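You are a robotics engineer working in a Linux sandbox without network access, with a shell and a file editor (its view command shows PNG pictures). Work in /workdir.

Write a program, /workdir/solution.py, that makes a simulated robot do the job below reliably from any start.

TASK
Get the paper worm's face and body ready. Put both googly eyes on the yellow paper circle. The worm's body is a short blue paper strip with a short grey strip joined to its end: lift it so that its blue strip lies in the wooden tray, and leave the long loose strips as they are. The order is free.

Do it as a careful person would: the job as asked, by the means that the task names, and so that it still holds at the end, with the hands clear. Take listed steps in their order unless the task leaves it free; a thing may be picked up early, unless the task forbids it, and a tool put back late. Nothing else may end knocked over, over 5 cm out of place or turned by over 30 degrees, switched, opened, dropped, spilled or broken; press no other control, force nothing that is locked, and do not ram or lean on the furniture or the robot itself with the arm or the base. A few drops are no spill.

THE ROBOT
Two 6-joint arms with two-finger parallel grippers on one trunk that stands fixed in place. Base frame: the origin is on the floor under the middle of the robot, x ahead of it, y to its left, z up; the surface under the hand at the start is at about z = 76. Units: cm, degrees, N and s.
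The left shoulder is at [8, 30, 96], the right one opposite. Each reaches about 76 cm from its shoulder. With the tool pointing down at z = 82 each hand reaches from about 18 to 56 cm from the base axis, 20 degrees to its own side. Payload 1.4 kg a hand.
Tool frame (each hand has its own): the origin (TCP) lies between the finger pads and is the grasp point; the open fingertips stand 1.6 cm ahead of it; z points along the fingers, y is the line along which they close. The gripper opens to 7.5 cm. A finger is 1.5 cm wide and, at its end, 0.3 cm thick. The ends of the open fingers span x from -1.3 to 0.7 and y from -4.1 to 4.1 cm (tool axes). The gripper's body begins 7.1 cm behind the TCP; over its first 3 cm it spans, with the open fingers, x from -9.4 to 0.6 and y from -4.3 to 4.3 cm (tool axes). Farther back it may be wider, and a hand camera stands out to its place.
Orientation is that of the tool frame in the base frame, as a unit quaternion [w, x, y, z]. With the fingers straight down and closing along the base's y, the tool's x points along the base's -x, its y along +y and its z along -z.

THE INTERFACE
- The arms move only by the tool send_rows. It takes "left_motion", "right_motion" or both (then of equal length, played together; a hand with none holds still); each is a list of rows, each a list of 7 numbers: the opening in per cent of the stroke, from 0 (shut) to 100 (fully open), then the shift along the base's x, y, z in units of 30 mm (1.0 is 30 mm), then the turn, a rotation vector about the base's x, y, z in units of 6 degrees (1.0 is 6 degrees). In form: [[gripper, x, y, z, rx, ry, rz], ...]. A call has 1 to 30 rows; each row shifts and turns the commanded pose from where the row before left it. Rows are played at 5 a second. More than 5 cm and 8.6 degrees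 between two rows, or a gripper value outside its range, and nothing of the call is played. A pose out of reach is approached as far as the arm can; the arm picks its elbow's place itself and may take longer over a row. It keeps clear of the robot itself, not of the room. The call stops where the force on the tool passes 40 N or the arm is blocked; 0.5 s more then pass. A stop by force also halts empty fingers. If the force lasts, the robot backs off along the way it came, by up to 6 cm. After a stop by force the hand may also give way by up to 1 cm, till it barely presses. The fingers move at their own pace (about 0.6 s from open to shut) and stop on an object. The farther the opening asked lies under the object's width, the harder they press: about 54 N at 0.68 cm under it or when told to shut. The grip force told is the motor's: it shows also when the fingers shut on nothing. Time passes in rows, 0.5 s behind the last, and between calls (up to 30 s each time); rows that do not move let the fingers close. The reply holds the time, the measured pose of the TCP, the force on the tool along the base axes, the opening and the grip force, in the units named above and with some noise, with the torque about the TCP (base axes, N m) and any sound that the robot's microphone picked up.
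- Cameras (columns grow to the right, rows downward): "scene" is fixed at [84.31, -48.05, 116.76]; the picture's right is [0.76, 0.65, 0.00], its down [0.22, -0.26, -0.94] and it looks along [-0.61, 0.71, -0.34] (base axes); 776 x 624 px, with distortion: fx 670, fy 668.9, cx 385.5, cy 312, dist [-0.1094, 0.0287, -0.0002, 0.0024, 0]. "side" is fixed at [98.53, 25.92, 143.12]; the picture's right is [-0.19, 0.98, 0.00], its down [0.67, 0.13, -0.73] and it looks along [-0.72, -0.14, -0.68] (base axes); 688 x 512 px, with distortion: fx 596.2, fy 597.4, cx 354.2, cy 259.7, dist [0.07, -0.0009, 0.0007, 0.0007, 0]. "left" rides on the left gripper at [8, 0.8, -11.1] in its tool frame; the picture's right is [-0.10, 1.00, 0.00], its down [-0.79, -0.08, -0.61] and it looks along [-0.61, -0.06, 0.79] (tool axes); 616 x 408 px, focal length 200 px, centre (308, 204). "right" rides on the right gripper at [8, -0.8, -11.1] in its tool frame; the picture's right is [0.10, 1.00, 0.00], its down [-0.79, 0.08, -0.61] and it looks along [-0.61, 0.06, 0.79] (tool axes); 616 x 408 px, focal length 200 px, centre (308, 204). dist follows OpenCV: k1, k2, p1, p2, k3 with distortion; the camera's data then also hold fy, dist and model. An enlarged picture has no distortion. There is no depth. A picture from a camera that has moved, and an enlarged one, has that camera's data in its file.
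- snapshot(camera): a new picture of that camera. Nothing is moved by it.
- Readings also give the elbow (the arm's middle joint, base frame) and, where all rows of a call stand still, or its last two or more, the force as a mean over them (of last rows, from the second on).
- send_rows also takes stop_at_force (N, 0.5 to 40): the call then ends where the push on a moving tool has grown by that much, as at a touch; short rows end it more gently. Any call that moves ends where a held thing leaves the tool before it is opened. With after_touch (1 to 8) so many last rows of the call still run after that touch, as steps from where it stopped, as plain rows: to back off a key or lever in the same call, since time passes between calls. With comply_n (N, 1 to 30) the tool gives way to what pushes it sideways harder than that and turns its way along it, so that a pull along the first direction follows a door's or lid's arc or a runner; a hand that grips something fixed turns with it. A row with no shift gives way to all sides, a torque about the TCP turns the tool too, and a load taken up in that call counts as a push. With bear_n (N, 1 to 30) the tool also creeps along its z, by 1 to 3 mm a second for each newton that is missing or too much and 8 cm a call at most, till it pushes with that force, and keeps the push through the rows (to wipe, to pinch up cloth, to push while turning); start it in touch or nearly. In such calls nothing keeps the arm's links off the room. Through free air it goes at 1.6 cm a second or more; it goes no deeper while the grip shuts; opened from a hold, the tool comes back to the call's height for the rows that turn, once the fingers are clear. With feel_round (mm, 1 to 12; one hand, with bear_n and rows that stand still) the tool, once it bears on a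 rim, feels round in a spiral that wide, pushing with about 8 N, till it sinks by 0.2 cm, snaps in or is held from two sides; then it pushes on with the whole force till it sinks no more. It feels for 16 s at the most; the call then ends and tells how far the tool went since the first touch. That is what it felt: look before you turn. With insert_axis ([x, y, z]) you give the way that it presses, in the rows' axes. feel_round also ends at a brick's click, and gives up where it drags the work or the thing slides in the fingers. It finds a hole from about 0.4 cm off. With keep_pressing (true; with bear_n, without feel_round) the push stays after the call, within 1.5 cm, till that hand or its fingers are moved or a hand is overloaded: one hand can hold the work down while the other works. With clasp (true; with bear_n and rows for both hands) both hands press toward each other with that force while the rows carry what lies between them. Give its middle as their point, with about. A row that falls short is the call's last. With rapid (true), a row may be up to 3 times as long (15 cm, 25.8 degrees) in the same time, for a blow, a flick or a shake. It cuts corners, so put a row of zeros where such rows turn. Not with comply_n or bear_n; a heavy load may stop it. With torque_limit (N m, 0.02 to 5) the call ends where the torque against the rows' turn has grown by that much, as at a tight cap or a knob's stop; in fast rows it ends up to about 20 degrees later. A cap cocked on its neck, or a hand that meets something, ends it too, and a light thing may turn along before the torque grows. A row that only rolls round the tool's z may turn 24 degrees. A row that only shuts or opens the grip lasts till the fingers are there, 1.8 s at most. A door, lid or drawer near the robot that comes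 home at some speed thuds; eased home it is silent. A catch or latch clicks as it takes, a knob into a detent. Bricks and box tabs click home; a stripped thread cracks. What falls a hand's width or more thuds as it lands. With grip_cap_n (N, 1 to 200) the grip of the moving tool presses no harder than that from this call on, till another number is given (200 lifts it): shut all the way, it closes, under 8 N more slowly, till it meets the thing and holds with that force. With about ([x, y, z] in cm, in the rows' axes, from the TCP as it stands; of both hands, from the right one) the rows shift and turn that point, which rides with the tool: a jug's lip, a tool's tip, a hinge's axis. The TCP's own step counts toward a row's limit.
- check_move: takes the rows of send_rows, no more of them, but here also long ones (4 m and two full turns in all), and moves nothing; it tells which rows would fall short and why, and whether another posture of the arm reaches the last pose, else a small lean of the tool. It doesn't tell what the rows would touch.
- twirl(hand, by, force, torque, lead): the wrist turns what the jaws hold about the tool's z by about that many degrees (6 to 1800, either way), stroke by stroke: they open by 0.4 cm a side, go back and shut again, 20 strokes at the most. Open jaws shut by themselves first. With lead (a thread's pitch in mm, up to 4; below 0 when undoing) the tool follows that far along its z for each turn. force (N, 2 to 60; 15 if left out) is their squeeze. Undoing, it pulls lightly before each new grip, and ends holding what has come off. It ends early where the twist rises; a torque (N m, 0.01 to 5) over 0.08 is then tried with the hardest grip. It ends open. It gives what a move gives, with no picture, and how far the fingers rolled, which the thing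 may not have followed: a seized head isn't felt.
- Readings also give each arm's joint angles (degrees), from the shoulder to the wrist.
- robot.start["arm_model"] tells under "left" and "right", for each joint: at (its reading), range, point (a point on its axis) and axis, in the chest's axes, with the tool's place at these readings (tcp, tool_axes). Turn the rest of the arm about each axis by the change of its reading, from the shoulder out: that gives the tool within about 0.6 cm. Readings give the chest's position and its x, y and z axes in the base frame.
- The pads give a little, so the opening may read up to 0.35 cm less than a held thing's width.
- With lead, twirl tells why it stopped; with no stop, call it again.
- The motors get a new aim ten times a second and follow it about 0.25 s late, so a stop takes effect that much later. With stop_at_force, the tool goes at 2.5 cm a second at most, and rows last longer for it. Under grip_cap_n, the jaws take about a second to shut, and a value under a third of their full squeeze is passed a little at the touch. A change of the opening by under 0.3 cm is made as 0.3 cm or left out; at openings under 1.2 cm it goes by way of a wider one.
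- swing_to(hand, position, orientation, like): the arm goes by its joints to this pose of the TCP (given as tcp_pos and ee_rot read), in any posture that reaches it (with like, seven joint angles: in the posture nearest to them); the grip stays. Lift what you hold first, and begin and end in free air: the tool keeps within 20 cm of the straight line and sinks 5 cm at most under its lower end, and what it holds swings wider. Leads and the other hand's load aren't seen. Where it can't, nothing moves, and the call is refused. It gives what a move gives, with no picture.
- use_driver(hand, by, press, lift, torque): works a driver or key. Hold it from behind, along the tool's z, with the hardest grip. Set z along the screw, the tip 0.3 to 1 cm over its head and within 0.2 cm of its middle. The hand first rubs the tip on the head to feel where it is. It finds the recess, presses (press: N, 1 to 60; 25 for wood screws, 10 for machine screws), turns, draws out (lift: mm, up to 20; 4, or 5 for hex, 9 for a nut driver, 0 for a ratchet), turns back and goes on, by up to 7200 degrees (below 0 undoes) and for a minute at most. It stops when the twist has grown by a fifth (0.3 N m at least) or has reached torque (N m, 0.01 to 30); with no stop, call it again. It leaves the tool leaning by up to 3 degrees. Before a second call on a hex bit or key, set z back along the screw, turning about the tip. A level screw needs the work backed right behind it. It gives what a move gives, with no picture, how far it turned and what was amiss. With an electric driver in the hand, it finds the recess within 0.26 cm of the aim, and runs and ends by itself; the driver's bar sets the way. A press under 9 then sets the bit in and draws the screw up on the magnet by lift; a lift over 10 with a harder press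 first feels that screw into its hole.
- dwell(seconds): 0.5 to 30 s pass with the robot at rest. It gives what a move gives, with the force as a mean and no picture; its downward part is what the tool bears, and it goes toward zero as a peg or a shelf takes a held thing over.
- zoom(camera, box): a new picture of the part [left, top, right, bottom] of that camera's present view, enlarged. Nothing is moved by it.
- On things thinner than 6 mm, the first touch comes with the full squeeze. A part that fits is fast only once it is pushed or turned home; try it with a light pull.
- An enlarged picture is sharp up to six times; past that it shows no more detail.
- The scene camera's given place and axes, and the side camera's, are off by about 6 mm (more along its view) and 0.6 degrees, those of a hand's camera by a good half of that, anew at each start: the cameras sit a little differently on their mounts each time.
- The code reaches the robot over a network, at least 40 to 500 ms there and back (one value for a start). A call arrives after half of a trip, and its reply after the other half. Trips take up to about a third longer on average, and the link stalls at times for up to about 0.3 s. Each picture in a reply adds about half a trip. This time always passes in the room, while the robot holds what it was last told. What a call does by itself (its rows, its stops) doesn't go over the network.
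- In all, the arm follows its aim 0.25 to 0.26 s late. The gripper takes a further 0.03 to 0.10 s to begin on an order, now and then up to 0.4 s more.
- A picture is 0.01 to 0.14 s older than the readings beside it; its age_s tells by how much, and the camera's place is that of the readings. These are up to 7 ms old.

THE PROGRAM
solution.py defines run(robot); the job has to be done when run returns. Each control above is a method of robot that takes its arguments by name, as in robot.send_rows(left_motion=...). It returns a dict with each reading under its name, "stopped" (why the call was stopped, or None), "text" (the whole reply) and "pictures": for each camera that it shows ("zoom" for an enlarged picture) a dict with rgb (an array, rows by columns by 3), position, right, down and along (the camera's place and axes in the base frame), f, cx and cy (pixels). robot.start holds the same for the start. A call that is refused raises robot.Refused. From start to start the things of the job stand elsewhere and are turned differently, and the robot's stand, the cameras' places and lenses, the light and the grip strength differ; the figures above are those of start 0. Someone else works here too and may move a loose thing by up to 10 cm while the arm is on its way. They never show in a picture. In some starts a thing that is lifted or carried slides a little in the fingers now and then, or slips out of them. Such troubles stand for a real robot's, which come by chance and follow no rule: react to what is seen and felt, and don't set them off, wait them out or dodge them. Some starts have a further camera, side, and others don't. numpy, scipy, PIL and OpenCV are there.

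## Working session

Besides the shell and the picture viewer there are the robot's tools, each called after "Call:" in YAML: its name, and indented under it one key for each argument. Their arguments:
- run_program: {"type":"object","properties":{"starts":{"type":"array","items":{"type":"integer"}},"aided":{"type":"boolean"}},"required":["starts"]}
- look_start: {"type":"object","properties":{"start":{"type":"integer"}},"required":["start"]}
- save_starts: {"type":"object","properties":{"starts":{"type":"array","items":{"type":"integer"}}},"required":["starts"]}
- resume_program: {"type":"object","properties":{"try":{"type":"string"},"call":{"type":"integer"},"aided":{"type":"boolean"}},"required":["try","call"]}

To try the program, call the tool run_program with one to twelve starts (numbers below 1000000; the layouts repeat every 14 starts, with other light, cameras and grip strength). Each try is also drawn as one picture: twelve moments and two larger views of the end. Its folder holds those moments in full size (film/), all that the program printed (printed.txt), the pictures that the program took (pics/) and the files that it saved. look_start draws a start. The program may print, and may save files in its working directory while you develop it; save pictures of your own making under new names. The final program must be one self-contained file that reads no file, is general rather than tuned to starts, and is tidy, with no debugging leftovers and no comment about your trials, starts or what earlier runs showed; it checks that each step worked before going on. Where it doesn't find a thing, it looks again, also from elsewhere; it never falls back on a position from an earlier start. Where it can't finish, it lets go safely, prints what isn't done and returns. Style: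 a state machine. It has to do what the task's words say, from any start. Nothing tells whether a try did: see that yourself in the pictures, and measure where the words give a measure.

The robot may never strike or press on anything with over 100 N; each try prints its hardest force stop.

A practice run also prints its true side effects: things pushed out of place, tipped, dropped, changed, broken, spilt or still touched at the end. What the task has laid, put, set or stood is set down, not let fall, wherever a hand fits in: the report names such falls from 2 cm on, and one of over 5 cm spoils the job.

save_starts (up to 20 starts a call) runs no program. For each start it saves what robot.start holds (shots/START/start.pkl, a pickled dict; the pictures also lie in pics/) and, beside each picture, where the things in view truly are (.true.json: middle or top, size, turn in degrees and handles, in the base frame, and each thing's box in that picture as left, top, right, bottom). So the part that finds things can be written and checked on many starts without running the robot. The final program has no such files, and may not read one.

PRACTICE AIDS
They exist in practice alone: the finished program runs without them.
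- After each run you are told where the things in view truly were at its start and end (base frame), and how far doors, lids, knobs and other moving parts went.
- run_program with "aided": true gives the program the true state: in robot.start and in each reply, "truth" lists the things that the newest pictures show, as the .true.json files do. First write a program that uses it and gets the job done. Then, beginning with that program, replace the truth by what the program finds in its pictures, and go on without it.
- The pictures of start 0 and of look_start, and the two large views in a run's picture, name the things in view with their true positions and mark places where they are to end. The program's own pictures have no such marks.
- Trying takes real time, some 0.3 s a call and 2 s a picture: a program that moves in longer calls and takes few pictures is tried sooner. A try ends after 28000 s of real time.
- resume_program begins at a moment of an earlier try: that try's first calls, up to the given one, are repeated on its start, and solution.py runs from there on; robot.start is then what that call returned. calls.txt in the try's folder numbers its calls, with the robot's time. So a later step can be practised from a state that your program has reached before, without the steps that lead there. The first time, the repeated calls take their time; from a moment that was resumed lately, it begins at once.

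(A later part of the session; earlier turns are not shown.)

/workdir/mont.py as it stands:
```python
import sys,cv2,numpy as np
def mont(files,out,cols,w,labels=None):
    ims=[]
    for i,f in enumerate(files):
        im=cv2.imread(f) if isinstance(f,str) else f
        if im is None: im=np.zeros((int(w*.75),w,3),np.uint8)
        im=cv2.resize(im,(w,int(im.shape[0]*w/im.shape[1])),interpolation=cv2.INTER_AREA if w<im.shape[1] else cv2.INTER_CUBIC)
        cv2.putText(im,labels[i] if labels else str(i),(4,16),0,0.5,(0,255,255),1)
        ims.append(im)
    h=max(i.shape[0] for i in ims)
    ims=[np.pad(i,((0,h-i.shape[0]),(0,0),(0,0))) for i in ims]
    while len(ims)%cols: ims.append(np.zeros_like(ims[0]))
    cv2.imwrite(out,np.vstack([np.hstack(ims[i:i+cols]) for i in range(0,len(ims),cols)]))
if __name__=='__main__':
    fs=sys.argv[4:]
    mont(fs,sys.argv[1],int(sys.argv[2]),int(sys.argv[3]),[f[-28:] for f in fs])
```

View /workdir/v/a.png

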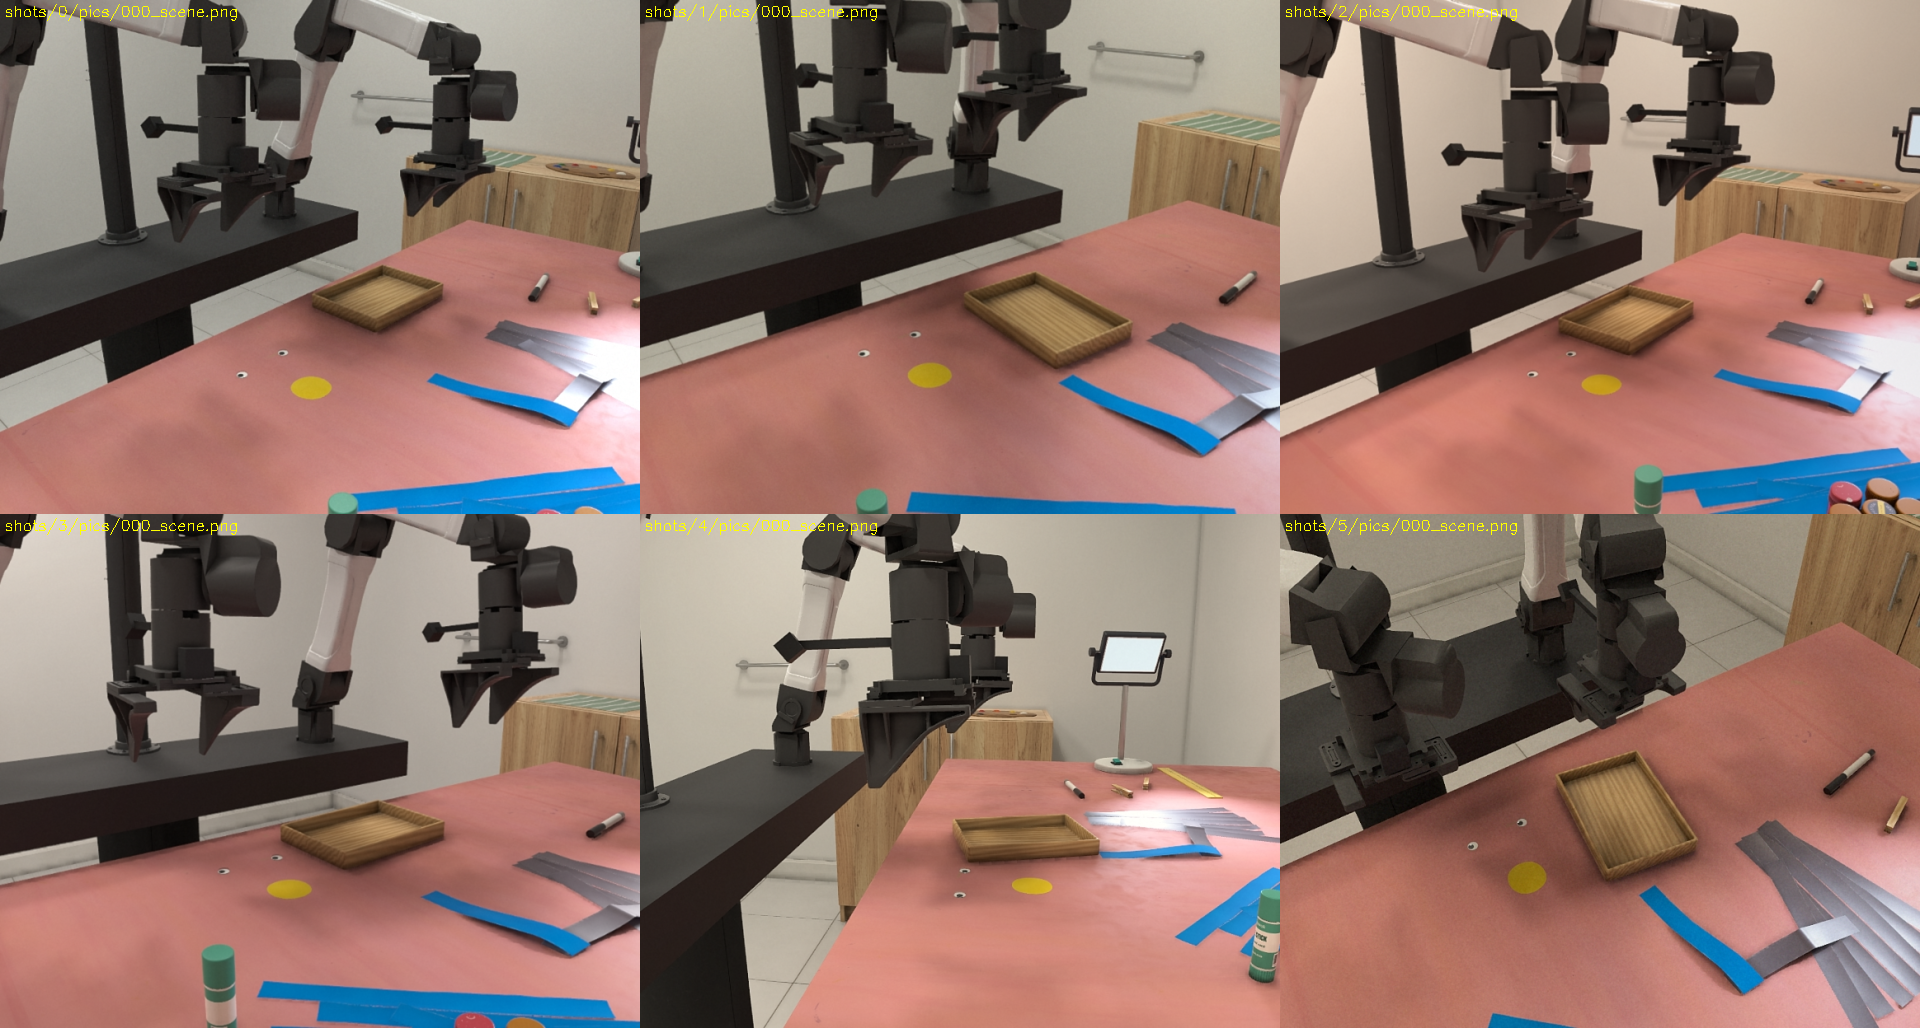

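View /workdir/v/b.png

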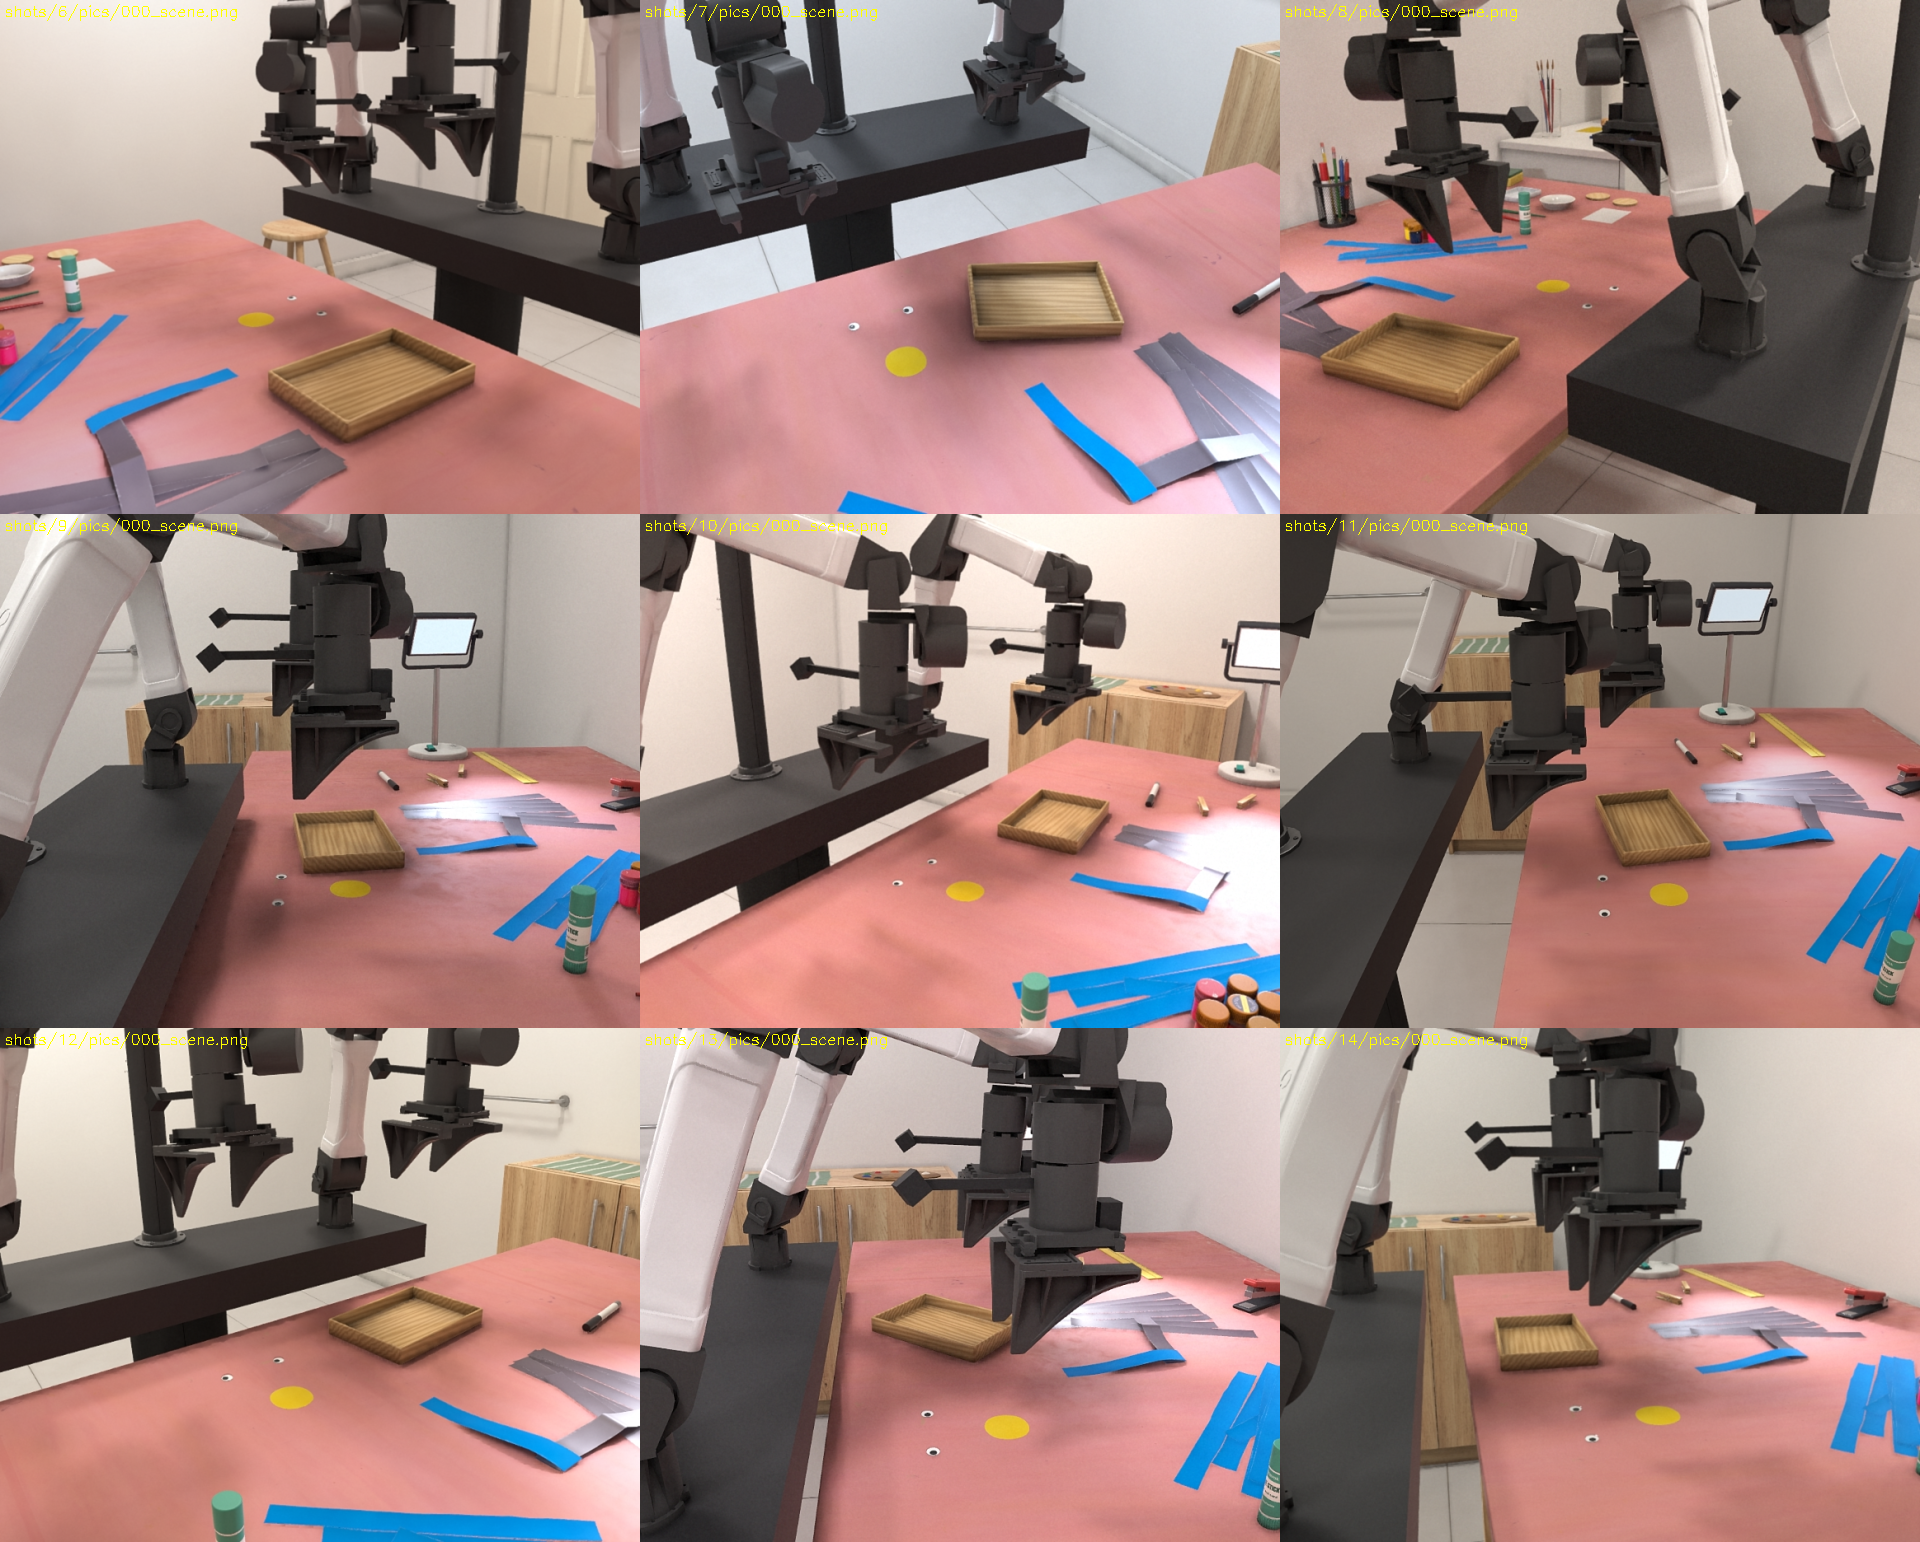

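```bash
cd /workdir; cat > solution.py <<'E'
import numpy as np, cv2
def proj(p,P):
    d=np.array(P,float)-p['position']
    return np.array([p['cx']+p['f']*d@p['right']/(d@p['along']),p['cy']+p['f']*d@p['down']/(d@p['along'])])
def run(robot):
    s=robot.start
    print(s['truth'])
    T={}
    for t in s['truth'] if isinstance(s['truth'],list) else s['truth']['things']:
        T.setdefault(t['name'],[]).append(t)
    c=np.array(T['paper circle'][0]['centre'])
    for cam in ['scene','side']:
        if cam not in s['pictures']: continue
        p=s['pictures'][cam]
        for off,w in [([22,17,0],130),([25,14,0],60),([-9,4,0],30)]:
            u=proj(p,c+off)
            try:
                r=robot.zoom(camera=cam,box=[int(u[0]-w),int(u[1]-w*.7),int(u[0]+w),int(u[1]+w*.7)])
                print(r.keys(), r['text'], {k:(v if k!='rgb' else v.shape) for k,v in r['pictures']['zoom'].items()})
            except robot.Refused as e: print('ref',e)
    r=robot.send_rows(left_motion=[[100,.5,-.2,0,0,-.5,0]]*10+[[100,0,0,0,0,0,0]]*2)
    print(r['text'], r['pictures'].keys())
    r=robot.check_move(left_motion=[[100,5,0,0,0,0,0],[100,5,0,0,0,0,0]])
    print(r)
    r=robot.zoom(camera='left',box=[200,100,420,260])
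    r=robot.snapshot(camera='left')
    print(r['text'])
E
```

```text
(no output)
```

Call:
run_program:
  starts: [9]
  aided: true

```text
start 9: the program ran to its end; ended at 6 s after 10 calls; force stops 0; side effects: none; picture: runs/002_start9/film.png
truly, at the start (base frame, cm): googly eye middle [24.0, 17.0, 76.2], turned -90.0 degrees; paper circle middle [33.0, 13.0, 76.0], its own corners [[31.1, 14.9, 76.0], [31.1, 11.1, 76.0], [34.9, 11.1, 76.0], [34.9, 14.9, 76.0]], 100% lying open; googly eye middle [24.0, 9.0, 76.2], turned -90.0 degrees; folded paper strip middle [54.4, 26.8, 76.4], its own corners [[43.7, 24.1, 76.0], [58.9, 26.1, 76.2], [62.1, 29.5, 76.3], [43.6, 26.8, 76.1]], 94% lying open; wooden tray top [32.9, 28.4, 76.5], turned -84.0 degrees; wooden tray middle [32.9, 28.4, 77.2], turned -84.0 degrees; glue cap middle [54.0, -7.0, 83.4], turned -90.0 degrees; glue stick middle [54.0, -7.0, 80.3], turned -90.0 degrees; glue stick knob middle [54.0, -7.0, 76.6], turned to -0.0 degrees (shut 0.0, open 360.0); paper strip middle [58.7, 10.4, 76.1], its own corners [[68.0, 22.2, 76.1], [47.8, 0.4, 76.1], [49.6, -1.4, 76.1], [69.8, 20.5, 76.1]], 100% lying open; paper slip middle [46.5, -27.0, 76.0], its own corners [[42.4, -22.0, 76.0], [43.2, -32.5, 76.0], [50.6, -32.0, 76.0], [49.8, -21.5, 76.0]], 100% lying open; paper strip middle [63.6, 8.4, 76.1], its own corners [[71.6, 21.1, 76.3], [53.6, -2.6, 76.2], [55.6, -4.2, 76.1], [73.7, 19.4, 76.0]], 100% lying open; pen cap middle [44.7, 60.5, 76.6], turned -171.0 degrees; jar cap middle [66.3, 6.4, 79.4], turned -90.0 degrees; jar cap middle [67.1, 3.4, 79.4], turned -90.0 degrees; paper strip middle [58.8, 40.9, 76.1], its own corners [[73.7, 39.6, 76.2], [44.4, 44.6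, 76.2], [44.0, 41.9, 76.1], [73.2, 37.1, 76.1]], 100% lying open
truly, at the end (base frame, cm): googly eye middle [24.0, 17.0, 76.2], turned -90.0 degrees; paper circle middle [33.0, 13.0, 76.0], its own corners [[31.1, 14.9, 76.0], [31.1, 11.1, 76.0], [34.9, 11.1, 76.0], [34.9, 14.9, 76.0]], 100% lying open; googly eye middle [24.0, 9.0, 76.2], turned -90.0 degrees; folded paper strip middle [54.4, 26.8, 76.4], its own corners [[43.7, 24.1, 76.0], [58.9, 26.1, 76.2], [62.1, 29.5, 76.3], [43.6, 26.8, 76.1]], 94% lying open; wooden tray top [32.9, 28.4, 76.5], turned -84.0 degrees; wooden tray middle [32.9, 28.4, 77.2], turned -84.0 degrees; glue cap middle [54.0, -7.0, 83.4], turned -90.0 degrees; glue stick middle [54.0, -7.0, 80.3], turned -90.0 degrees; folded paper strip middle [61.0, 33.8, 76.5], its own corners [[60.7, 42.1, 76.3], [58.8, 25.9, 76.2], [61.8, 29.5, 76.3], [64.1, 44.4, 76.1]], 94% lying open; glue stick knob middle [54.0, -7.0, 76.6], turned to -0.0 degrees (shut 0.0, open 360.0); paper strip middle [58.8, 40.9, 76.1], its own corners [[73.7, 39.6, 76.2], [44.4, 44.6, 76.2], [44.0, 41.9, 76.1], [73.2, 37.1, 76.1]], 100% lying open; paper strip middle [58.7, 10.4, 76.1], its own corners [[68.0, 22.2, 76.1], [47.8, 0.4, 76.1], [49.6, -1.4, 76.1], [69.8, 20.5, 76.1]], 100% lying open; paper strip middle [59.1, 41.8, 76.1], its own corners [[74.0, 42.8, 76.3], [44.3, 43.1, 76.1], [44.3, 40.5, 76.1], [74.0, 40.6, 76.2]], 100% lying open; paper strip middle [59.2, 44.6, 76.0], its own corners [[74.1, 45.7, 76.1], [44.3, 45.9, 76.1], [44.3, 43.3, 76.1], [74.0, 43.1, 76.1]], 100% lying open; paper strip middle [63.8, 38.2, 76.1], its own corners [[78.3, 35.2, 76.1], [50.1, 44.1, 76.4], [49.3, 41.2, 76.3], [77.5, 32.4, 76.1]], 100% lying open; paper strip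 middle [64.3, 12.5, 76.1], its own corners [[73.7, 24.1, 76.2], [53.2, 2.6, 76.2], [55.1, 0.8, 76.1], [75.5, 22.2, 76.0]], 100% lying open
truly, parts that move: glue stick knob turns from 0 (shut) to 360 (open) degrees: -0 at the start, -0 to -0 on the way, -0 at the end
0, 2.5], 'yaw': -84.0, 'tilt': 0, 'foot_top_z': [76.0, 78.5]}, {'name': 'glue cap', 'centre': [54.0, -7.0, 83.4], 'size': [2.4, 2.3, 2.3], 'yaw': -90.0, 'tilt': 0, 'foot_top_z': [82.2, 84.5]}, {'name': 'glue stick', 'centre': [54.0, -7.0, 80.3], 'size': [2.2, 2.2, 6.1], 'yaw': -90.0, 'tilt': 0, 'foot_top_z': [77.2, 83.3]}, {'name': 'folded paper strip', 'centre': [61.0, 33.8, 76.5], 'corners': [[64.1, 44.4, 76.1], [61.3, 44.6, 76.1], [58.8, 25.9, 76.2], [61.7, 26.1, 76.1]], 'top_z': 77.4, 'own_corners': [[60.7, 42.1, 76.3], [58.8, 25.9, 76.2], [61.8, 29.5, 76.3], [64.1, 44.4, 76.1]], 'lies_open': 0.94}, {'name': 'glue stick knob', 'centre': [54.0, -7.0, 76.6], 'handles': [[54.0, -7.0, 76.6]], 'moves': 'turns', 'axis': [0.0, 0.0, 1.0], 'pivot': [54.0, -7.0, 76.0], 'now': -0.0, 'shut_open': [0.0, 360.0]}, {'name': 'paper strip', 'centre': [58.8, 40.9, 76.1], 'corners': [[73.7, 39.6, 76.2], [44.4, 44.6, 76.2], [44.0, 41.9, 76.1], [73.2, 37.1, 76.1]], 'top_z': 76.2, 'own_corners': [[73.7, 39.6, 76.2], [44.4, 44.6, 76.2], [44.0, 41.9, 76.1], [73.2, 37.1, 76.1]], 'lies_open': 1.0}, {'name': 'paper strip', 'centre': [58.7, 10.4, 76.1], 'corners': [[69.8, 20.5, 76.1], [68.0, 22.2, 76.1], [47.8, 0.4, 76.1], [49.6, -1.4, 76.1]], 'top_z': 76.1, 'own_corners': [[68.0, 22.2, 76.1], [47.8, 0.4, 76.1], [49.6, -1.4, 76.1], [69.8, 20.5, 76.1]], 'lies_open': 1.0}, {'name': 'paper strip', 'centre': [59.1, 41.8, 76.1], 'corners': [[74.0, 40.6, 76.2], [74.0, 42.8, 76.3], [44.3, 43.1, 76.1], [44.3, 40.5, 76.1]], 'top_z': 76.3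, 'own_corners': [[74.0, 42.8, 76.3], [44.3, 43.1, 76.1], [44.3, 40.5, 76.1], [74.0, 40.6, 76.2]], 'lies_open': 1.0}, {'name': 'paper strip', 'centre': [59.2, 44.6, 76.0], 'corners': [[74.0, 43.1, 76.1], [74.1, 45.7, 76.1], [44.3, 45.9, 76.1], [44.3, 43.3, 76.1]], 'top_z': 76.1, 'own_corners': [[74.1, 45.7, 76.1], [44.3, 45.9, 76.1], [44.3, 43.3, 76.1], [74.0, 43.1, 76.1]], 'lies_open': 1.0}, {'name': 'paper strip', 'centre': [63.8, 38.2, 76.1], 'corners': [[78.3, 35.2, 76.1], [50.1, 44.1, 76.4], [49.3, 41.2, 76.3], [77.5, 32.4, 76.1]], 'top_z': 76.4, 'own_corners': [[78.3, 35.2, 76.1], [50.1, 44.1, 76.4], [49.3, 41.2, 76.3], [77.5, 32.4, 76.1]], 'lies_open': 1.0}, {'name': 'paper strip', 'centre': [64.3, 12.5, 76.1], 'corners': [[75.5, 22.2, 76.0], [73.7, 24.1, 76.2], [53.2, 2.6, 76.2], [55.1, 0.8, 76.1]], 'top_z': 76.2, 'own_corners': [[73.7, 24.1, 76.2], [53.2, 2.6, 76.2], [55.1, 0.8, 76.1], [75.5, 22.2, 76.0]], 'lies_open': 1.0}], 'pictures': {}}
taken
```

```bash
cd /workdir; ls -R runs/002_start9; cat runs/002_start9/calls.txt; python3 - <<'E'
import re
t=open('runs/002_start9/printed.txt').read()
for l in t.split('\n'):
    print(l[:700])
E
```

```text
runs/002_start9:
calls.txt
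film
film.png
pics
printed.txt
solution.py

runs/002_start9/film:
00_0s.png
01_0s.png
02_0s.png
03_5s.png
04_5s.png
05_5s.png
06_5s.png
07_5s.png
08_5s.png
09_6s.png
10_6s.png
11_6s.png

runs/002_start9/pics:
000_left.json
000_left.png
000_right.json
000_right.png
000_scene.json
000_scene.png
000_side.json
000_side.png
001_zoom.json
001_zoom.png
002_zoom.json
002_zoom.png
003_zoom.json
003_zoom.png
004_zoom.json
004_zoom.png
007_zoom.json
007_zoom.png
009_left.json
009_left.png
1 0.1 s zoom
2 0.5 s zoom
3 0.8 s zoom
4 1.5 s zoom
5 4.7 s send_rows
6 4.9 s check_move
7 5.1 s zoom
8 5.4 s snapshot
[{'name': 'googly eye', 'centre': [24.0, 17.0, 76.2], 'size': [1.5, 1.5, 0.4], 'yaw': -90.0, 'tilt': 0, 'foot_top_z': [76.0, 76.4]}, {'name': 'paper circle', 'centre': [33.0, 13.0, 76.0], 'corners': [[34.9, 14.9, 76.0], [31.1, 14.9, 76.0], [31.1, 11.1, 76.0], [34.9, 11.1, 76.0]], 'top_z': 76.0, 'own_corners': [[31.1, 14.9, 76.0], [31.1, 11.1, 76.0], [34.9, 11.1, 76.0], [34.9, 14.9, 76.0]], 'lies_open': 1.0}, {'name': 'googly eye', 'centre': [24.0, 9.0, 76.2], 'size': [1.5, 1.5, 0.4], 'yaw': -90.0, 'tilt': 0, 'foot_top_z': [76.0, 76.4]}, {'name': 'folded paper strip', 'centre': [54.4, 26.8, 76.4], 'corners': [[62.0, 26.3, 76.2], [62.1, 29.5, 76.3], [43.6, 26.8, 76.1], [43.7, 24.1, 76.0]], 'to
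dict_keys(['stopped', 'text', '2.90 times; it has an f, cx and cy of its own', 'truth', 'pictures']) 2.90 times; it has an f, cx and cy of its own {'position': array([ 28.96, -59.49, 109.21]), 'right': array([ 1.    , -0.0056,  0.    ]), 'down': array([-0.0013, -0.2405, -0.9706]), 'along': array([ 0.0054,  0.9706, -0.2405]), 'f': 2158.3, 'cx': -201.6, 'cy': 67.0, 'age_s': 0.019, 'rgb': (628, 776, 3)}
dict_keys(['stopped', 'text', '6.25 times; it has an f, cx and cy of its own', 'truth', 'pictures']) 6.25 times; it has an f, cx and cy of its own {'position': array([ 28.96, -59.49, 109.21]), 'right': array([ 1.    , -0.0056,  0.    ]), 'down': array([-0.0013, -0.2405, -0.9706]), 'along': array([ 0.0054,  0.9706, -0.2405]), 'f': 4653.8, 'cx': -1070.2, 'cy': -270.3, 'age_s': 0.03, 'rgb': (628, 776, 3)}
dict_keys(['stopped', 'text', '12.83 times; it has an f, cx and cy of its own', 'truth', 'pictures']) 12.83 times; it has an f, cx and cy of its own {'position': array([ 28.96, -59.49, 109.21]), 'right': array([ 1.    , -0.0056,  0.    ]), 'down': array([-0.0013, -0.2405, -0.9706]), 'along': array([ 0.0054,  0.9706, -0.2405]), 'f': 9554.4, 'cx': 1027.0, 'cy': -1298.5, 'age_s': 0.028, 'rgb': (628, 776, 3)}
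ref 539 is not a number from 0 to 512
ref 522 is not a number from 0 to 512
dict_keys(['stopped', 'text', '11.46 times; it has an f, cx and cy of its own', 'truth', 'pictures']) 11.46 times; it has an f, cx and cy of its own {'position': array([ 90.05,  -3.02, 136.52]), 'right': array([0.3162, 0.9487, 0.    ]), 'down': array([ 0.5925, -0.1975, -0.781 ]), 'along': array([-0.7409,  0.247 , -0.6245]), 'f': 7807.0, 'cx': 506.9, 'cy': -91.6, 'age_s': 0.046, 'rgb': (510, 688, 3)}
t: 4.7
left_tcp_pos: [38.24, 25.54, 97.83]
left_ee_rot: [0.256, 0.005, 0.967, -0.003]
left_wrist_force: [-2.1, 1.2, 0.1]
left_mean force: [-3.06, 0.7, -0.94]
left_torque: [-0.01, 0.03, 0.01]
left_gripper_width: 7.5
left_grasp_force: 0.2
left_joint angles: [8.9, -5.8, 0.0, 112.6, 43.6, 93.9, 7.2]
left_elbow: [5.39, 30.09, 122.3]
right_tcp_pos: [27.04, 2.68, 94.25]
right_ee_rot: [-0.001, -0.003, 1.0, 0.004]
right_wrist_force: [-0.2, 0.6, 0.3]
right_mean force: [0.06, 0.21, 0.05]
right_torque: [-0.03, 0.02, -0.01]
right_gripper_width: 7.5
right_grasp_force: 0.1
right_joint angles: [51.9, 32.2, 0.0, 71.7, 75.8, 89.6, 51.7]
right_elbow: [15.89, -17.29, 118.31]
left joints allow a turn about the tool's z of: [130.0, -110.0]
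chest position: [0.01, 0.01, 95.99]
chest axes: [[1.0, 0.0, 0.0], [0.0, 1.0, 0.0], [0.0, 0.0, 1.0]] dict_keys([])
{'stopped': None, 'text': "left hand would fall short: row 2 (row 2: the arm can't take that pose from this posture; short by 7.1 cm and 0.0 degrees; no clear posture reaches the last pose from here; it does with the tool turned by [0.0, -30.0, 0.0] degrees about the base axes)", 'left hand would fall short': "row 2 (row 2: the arm can't take that pose from this posture; short by 7.1 cm and 0.0 degrees; no clear posture reaches the last pose from here; it does with the tool turned by [0.0, -30.0, 0.0] degrees about the base axes)", 'truth': [{'name': 'googly eye', 'centre': [24.0, 17.0, 76.2], 'size': [1.5, 1.5, 0.4], 'yaw': -90.0, 'tilt': 0, 'foot_top_z': [76.0, 76.4]}, {'name': 'paper circ
taken
```

```bash
cd /workdir; python3 mont.py v/a.png 3 620 runs/002_start9/pics/00{1,2,3,4,7}_zoom.png runs/002_start9/pics/009_left.png
```

```text
(no output)
```

View /workdir/v/a.png

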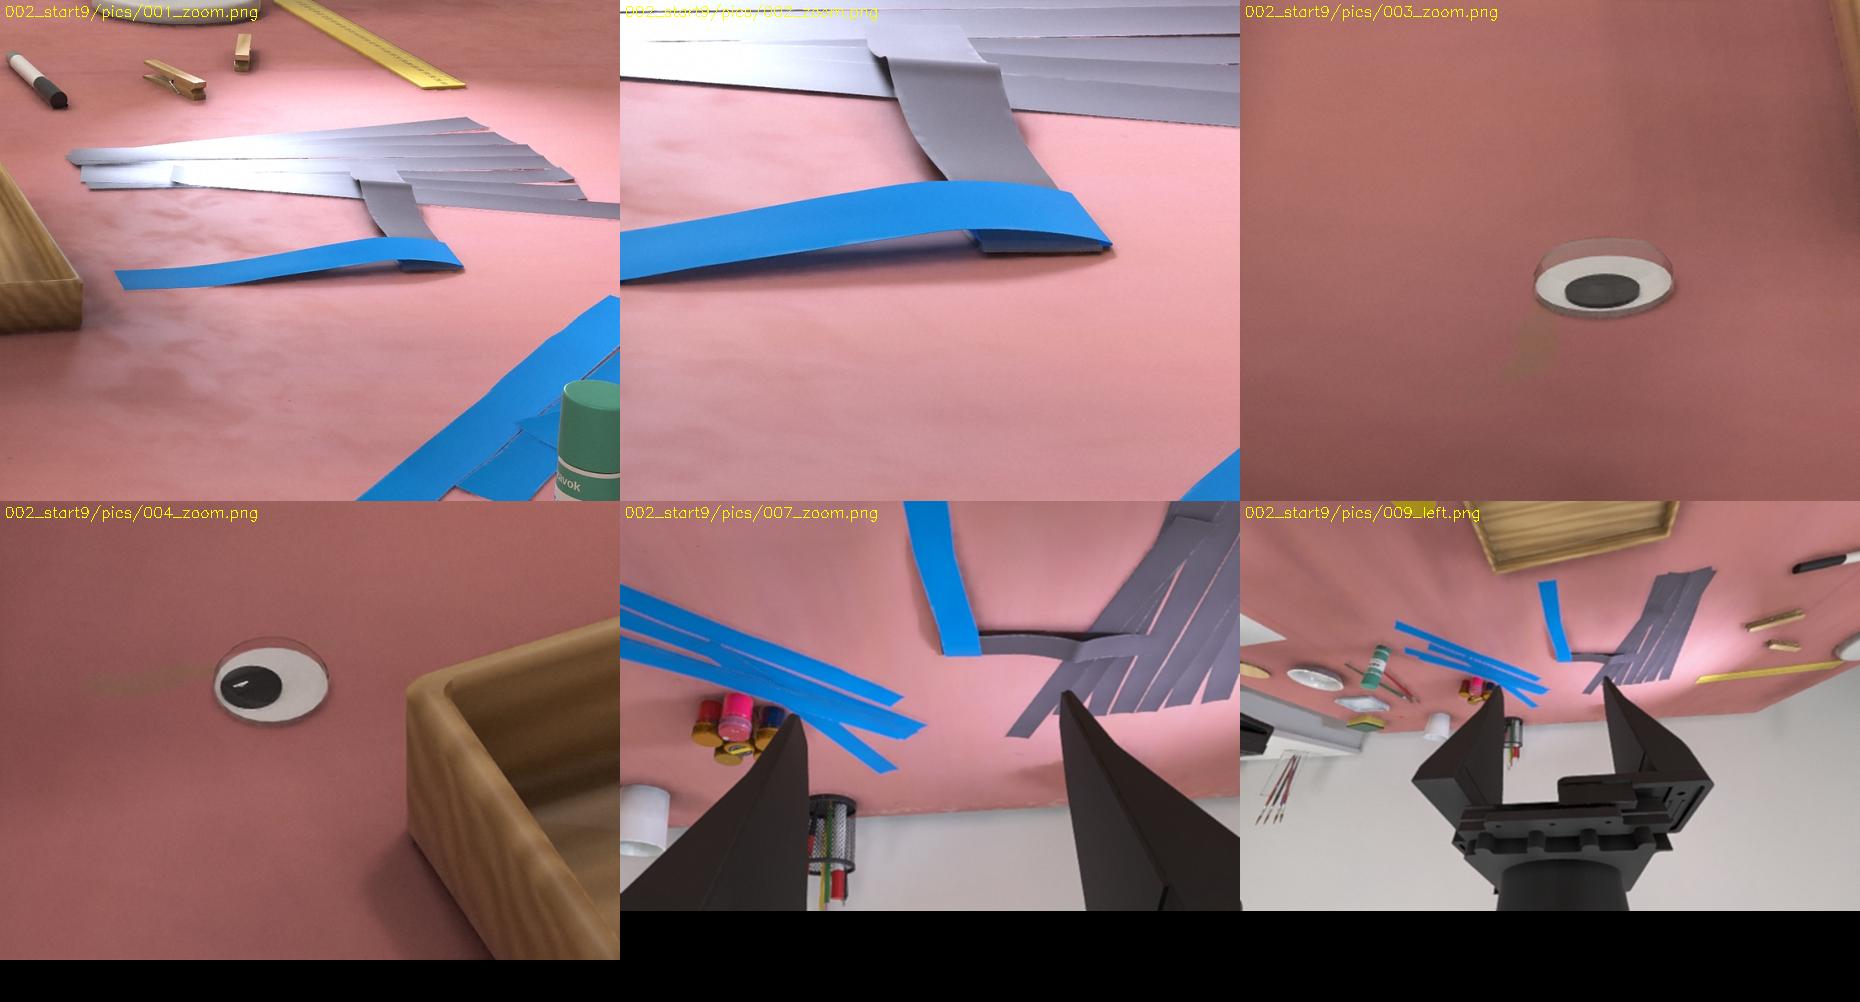

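```bash
cd /workdir; cat > pnp0.py <<'E'
import json,pickle,numpy as np
from scipy.optimize import least_squares
from scipy.spatial.transform import Rotation as Rot
np.set_printoptions(precision=2,suppress=True,linewidth=200)
def tray_pts(t):
    c=np.array(t['centre']);a=np.radians(t['yaw']);u=np.array([np.cos(a),np.sin(a),0]);v=np.array([-u[1],u[0],0])
    return np.array([[*(c+i*10*u+j*7*v)[:2],z] for i in(-1,1) for j in(-1,1) for z in (76,78.5)])
for s in range(20):
    d=pickle.load(open(f'shots/{s}/start.pkl','rb'))
    for cam in ['left','right']:
        p=d['pictures'][cam];H,W=p['rgb'].shape[:2]
        th=json.load(open(f'shots/{s}/pics/000_{cam}.true.json'))['things']
        R0=np.array([p['right'],p['down'],p['along']]).T
        def pr(P,x):
            R=Rot.from_rotvec(x[:3]).as_matrix()@R0
            q=(np.atleast_2d(P)-p['position']-x[3:])@R
            return q[:,:2]/q[:,2:]*p['f']+[p['cx'],p['cy']]
        def res(x):
            r=[]
            for t in th:
                if 'box' not in t: continue
                b=np.array(t['box'],float)
                if b[0]<1 or b[1]<1 or b[2]>W-2 or b[3]>H-2: continue
                if t['name'] in('googly eye','pen cap','glue cap'):
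                    r+=list(pr(t['centre'],x)[0]-(b[:2]+b[2:])/2)
                elif t['name']=='wooden tray':
                    u=pr(tray_pts(t),x); r+=list(np.r_[u.min(0),u.max(0)]-b)
                elif t['name']=='paper circle':
                    a=np.linspace(0,6.28,30);u=pr(np.array(t['centre'])+2.7*np.c_[np.cos(a),np.sin(a),0*a],x); r+=list(np.r_[u.min(0),u.max(0)]-b)
            return np.r_[r,x[3:]*.3]
        o=least_squares(res,np.zeros(6),loss='soft_l1')
        x=o.x
        tcp=np.array(d[cam+'_tcp_pos']); dt=Rot.from_rotvec(x[:3]).apply(tcp-p['position'])+p['position']+x[3:]-tcp
        print(s,cam,W,H,p['f'],len(o.fun)-3,'rot',np.degrees(x[:3]),'dpos',x[3:],'dtcp',dt,'rms %.2f'%np.sqrt(np.mean(o.fun**2)))
E
python3 pnp0.py
```

```text
0 left 616 408 200.3 10 rot [ 0.2  -1.55 -0.98] dpos [ 0.32  0.21 -0.35] dtcp [ 0.6   0.11 -0.13] rms 0.28
0 right 616 408 200.3 14 rot [-3.28  0.7   1.18] dpos [ 0.97 -0.48  0.26] dtcp [ 0.82 -0.95  0.13] rms 0.62
1 left 616 408 200.3 16 rot [ 2.59 -0.84  0.72] dpos [ 1.1  -0.33 -0.86] dtcp [ 1.27  0.27 -0.76] rms 0.39
1 right 616 408 200.3 14 rot [-3.06  1.21 -3.62] dpos [0.49 0.54 0.47] dtcp [ 0.27 -0.57  0.29] rms 0.31
2 left 616 408 200.3 12 rot [-2.49  0.22  0.57] dpos [0.21 0.79 0.28] dtcp [0.18 0.39 0.29] rms 0.23
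2 right 616 408 200.3 10 rot [-2.92 -0.35 -0.6 ] dpos [ 0.96  0.44 -0.21] dtcp [ 1.04 -0.21 -0.19] rms 0.45
3 left 616 408 200.3 10 rot [-2.2  -5.55 -0.18] dpos [-0.39  0.49 -1.23] dtcp [ 0.64  0.05 -0.35] rms 0.43
3 right 616 408 200.3 8 rot [-1.27  1.42 -3.95] dpos [0.52 0.43 0.26] dtcp [ 0.28 -0.37  0.05] rms 0.34
4 left 616 408 200.3 14 rot [-0.05 -1.48  8.68] dpos [-0.46 -1.9   0.27] dtcp [-0.13 -0.66  0.49] rms 0.50
4 right 616 408 200.3 10 rot [-2.26 -2.73  0.55] dpos [-0.95  0.63  0.22] dtcp [-0.44  0.28  0.58] rms 1.08
5 left 616 408 200.3 16 rot [1.84 2.08 0.99] dpos [0.59 0.33 1.12] dtcp [0.19 0.82 0.82] rms 0.40
5 right 616 408 200.3 14 rot [-2.52  0.25 -0.23] dpos [ 0.19 -0.15  0.05] dtcp [ 0.15 -0.67 -0.01] rms 1.26
6 left 616 408 200.3 12 rot [ 1.61  1.12 -0.99] dpos [-0.39  0.53  0.01] dtcp [-0.62  0.7  -0.17] rms 2.34
6 right 616 408 200.3 12 rot [ 1.73 -0.27 -2.12] dpos [-0.62  0.34  0.35] dtcp [-0.53  0.38  0.42] rms 0.68
7 left 616 408 200.3 14 rot [ 3.03  3.2  -1.33] dpos [0.78 0.42 1.98] dtcp [0.14 0.83 1.51] rms 1.41
7 right 616 408 200.3 12 rot [ 0.84 -2.45  3.84] dpos [-0.77 -0.31 -0.35] dtcp [-0.38  0.41  0.02] rms 0.63
8 left 616 408 200.3 16 rot [-1.07  0.83 -0.24] dpos [0.35 0.16 0.16] dtcp [ 0.18 -0.08  0.06] rms 0.57
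8 right 616 408 200.3 14 rot [-0.7   0.53  1.13] dpos [-0.28 -0.43  0.61] dtcp [-0.41 -0.41  0.53] rms 0.44
9 left 616 408 200.3 16 rot [-0.55  2.46  1.59] dpos [ 0.66 -0.33  0.52] dtcp [ 0.2  -0.22  0.18] rms 0.58
9 right 616 408 200.3 16 rot [-3.24  0.47 -0.05] dpos [-0.3   0.32  0.76] dtcp [-0.39 -0.32  0.66] rms 0.61
10 left 616 408 200.3 16 rot [-0.07  1.9  -2.87] dpos [0.41 0.31 0.05] dtcp [-0.01 -0.1  -0.21] rms 0.44
10 right 616 408 200.3 14 rot [-0.24  4.19  1.44] dpos [ 0.74 -1.19  0.67] dtcp [-0.12 -1.05  0.12] rms 0.71
11 left 616 408 200.3 14 rot [ 0.1  -2.46 -1.58] dpos [-0.59  0.1  -0.77] dtcp [-0.14 -0.11 -0.42] rms 1.42
11 right 616 408 200.3 12 rot [-3.    0.19  0.12] dpos [-0.57  0.38  0.42] dtcp [-0.61 -0.19  0.36] rms 5.26
12 left 616 408 200.3 16 rot [-0.3   3.24  1.78] dpos [ 1.32  0.16 -0.62] dtcp [ 0.7   0.35 -1.07] rms 0.39
12 right 616 408 200.3 14 rot [-0.47 -2.97  4.83] dpos [-0.23  0.03  0.03] dtcp [0.24 0.65 0.45] rms 0.52
13 left 616 408 200.3 12 rot [ 4.09  3.47 -0.48] dpos [1.49 0.48 0.71] dtcp [0.8  1.22 0.2 ] rms 0.34
13 right 616 408 200.3 10 rot [-2.01  0.93  1.07] dpos [ 0.41 -0.44  0.36] dtcp [ 0.22 -0.68  0.2 ] rms 0.36
14 left 616 408 200.3 16 rot [-0.45 -1.95 -1.01] dpos [-0.85  0.18  0.34] dtcp [-0.5  -0.06  0.63] rms 0.47
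14 right 616 408 200.3 10 rot [-3.39  0.1   0.91] dpos [ 0.45 -0.01 -0.02] dtcp [ 0.42 -0.54 -0.08] rms 0.17
15 left 616 408 200.3 16 rot [ 2.56 -0.43  0.48] dpos [ 0.09 -0.18  0.11] dtcp [0.17 0.38 0.15] rms 0.58
15 right 616 408 200.3 14 rot [-3.15 -0.31 -3.82] dpos [-0.24  0.7   0.59] dtcp [-0.16 -0.45  0.62] rms 0.39
16 left 616 408 200.3 16 rot [-2.24 -0.36  0.85] dpos [0.15 0.17 0.  ] dtcp [ 0.24 -0.14  0.09] rms 0.39
16 right 616 408 200.3 10 rot [-2.97 -0.67 -0.68] dpos [-0.01  0.3   0.33] dtcp [ 0.13 -0.38  0.4 ] rms 0.29
17 left 616 408 200.3 16 rot [-3.43 -5.04  0.57] dpos [-0.77  0.32 -0.23] dtcp [ 0.19 -0.25  0.57] rms 0.51
17 right 616 408 200.3 16 rot [-1.73  2.1  -4.07] dpos [0.61 0.24 0.97] dtcp [ 0.24 -0.67  0.65] rms 0.58
18 left 616 408 200.3 12 rot [-0.41 -0.42  8.7 ] dpos [-1.24 -1.53  0.4 ] dtcp [-1.12 -0.36  0.46] rms 0.26
18 right 616 408 200.3 12 rot [-2.63 -4.52 -0.35] dpos [-2.31  1.99 -0.3 ] dtcp [-1.46  1.44  0.35] rms 1.10
19 left 616 408 200.3 16 rot [0.45 2.51 0.25] dpos [ 0.61 -0.29  1.15] dtcp [ 0.12 -0.16  0.8 ] rms 0.29
19 right 616 408 200.3 14 rot [-3.37  0.79 -0.9 ] dpos [ 0.88 -0.19  0.43] dtcp [ 0.74 -0.97  0.28] rms 1.36
```

```bash
cd /workdir; cat > devlib.py <<'E'
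import numpy as np, cv2
from scipy.spatial.transform import Rotation as Rot
np.set_printoptions(precision=2,suppress=True,linewidth=200)
DOWN=Rot.from_quat([0,1,0,0])
def orient(yaw=0,tilt=0,heading=0):
    return Rot.from_euler('z',heading,degrees=True)*Rot.from_euler('y',-tilt,degrees=True)*Rot.from_euler('z',yaw,degrees=True)*DOWN
def proj(p,P):
    d=np.array(P,float)-p['position']
    return np.array([p['cx']+p['f']*d@p['right']/(d@p['along']),p['cy']+p['f']*d@p['down']/(d@p['along'])])
class Bot:
    def __init__(s,robot):
        s.r=robot; s.last=robot.start; s.grip={'left':100,'right':100}; s.cams=dict(robot.start.get('pictures',{}))
    def pos(s,h): return np.array(s.last[h+'_tcp_pos'])
    def rot(s,h):
        q=s.last[h+'_ee_rot']; return Rot.from_quat([*q[1:],q[0]])
    def show(s,h,tag=''):
        l=s.last
        print(tag,'t',l['t'],s.pos(h),'rot',np.degrees((s.rot(h)*DOWN.inv()).as_rotvec()),'F',l[h+'_wrist_force'],l.get(h+'_mean force'),'w',l[h+'_gripper_width'],l[h+'_grasp_force'],l['stopped'],[k+':'+str(v) for k,v in l.items() if not(k.startswith(('left_','right_','chest','left joints','right joints')) or k in('t','text','truth','pictures','stopped','arm_model'))])
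    def rows(s,h,rows,**kw):
        s.last=s.r.send_rows(**{h+'_motion':[[float(x) for x in r] for r in rows]},**kw); return s.last
    def shift(s,h,d,rv=(0,0,0),step=2.5,turn=6,grip=None,settle=1,**kw):
        if grip is not None: s.grip[h]=grip/7.5*100
        d=np.array(d,float);rv=np.array(rv,float)
        n=int(max(1,np.ceil(np.linalg.norm(d)/step),np.ceil(np.linalg.norm(rv)/turn)))
        rows=[[s.grip[h],*(d/n/3),*(rv/n/6)]]*n+[[s.grip[h],0,0,0,0,0,0]]*settle
        for i in range(0,len(rows),30): 
            s.rows(h,rows[i:i+30],**kw)
            if s.last['stopped']: break
    def goto(s,h,p,R=None,**kw):
        rv=np.degrees((R*s.rot(h).inv()).as_rotvec()) if R is not None else (0,0,0)
        s.shift(h,np.array(p)-s.pos(h),rv,**kw)
    def close(s,h,w,n=4,**kw):
        s.grip[h]=w/7.5*100; s.rows(h,[[s.grip[h],0,0,0,0,0,0]]*n,**kw)
    def zoomat(s,cam,P,w):
        p=s.cams[cam];u=proj(p,P);H,W=p['rgb'].shape[:2]
        w=w*p['f']/np.linalg.norm(np.array(P)-p['position'])
        b=[int(np.clip(u[0]-w,0,W-10)),int(np.clip(u[1]-w*.75,0,H-10)),int(np.clip(u[0]+w,10,W)),int(np.clip(u[1]+w*.75,10,H))]
        return s.r.zoom(camera=cam,box=b)
    def truth(s,name,r=None):
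        return [t for t in (r or s.last)['truth'] if t['name']==name]
E
cat > exp.py <<'E'
def run(robot):
    b=Bot(robot);h='left'
    b.goto(h,[51,26.0,86],orient(5),grip=4.5); b.show(h)
    b.goto(h,[51,26.0,80],orient(5)); b.show(h)
    b.goto(h,[51,26.0,80],orient(5)); b.show(h)
    b.goto(h,[51,26.0,80],orient(5)); b.show(h)
    robot.zoom(camera=h,box=[208,100,408,260])
    for i in range(9):
        b.shift(h,[0,0,-.4],settle=3); b.show(h,'down')
    robot.zoom(camera=h,box=[208,100,408,260]); b.zoomat('scene',[52,26,78],12)
    b.shift(h,[0,0,.8],settle=3); b.show(h,'up')
    for w in [3,2.6,2.2,1.5]:
        b.close(h,w); b.show(h,'close')
        r=robot.zoom(camera=h,box=[208,100,408,260]); print(b.truth('folded paper strip',r))
    b.zoomat('scene',[52,26,78],12)
    b.shift(h,[0,0,6],step=1); b.show(h,'lift')
    r=robot.zoom(camera=h,box=[208,100,408,260]); print(b.truth('folded paper strip',r)); b.zoomat('scene',[52,26,80],14)
    b.shift(h,[0,0,-5],step=1); b.close(h,5); b.shift(h,[0,0,8]);b.zoomat('scene',[52,26,78],12)
E
cat devlib.py exp.py > solution.py
```

```text
(no output)
```

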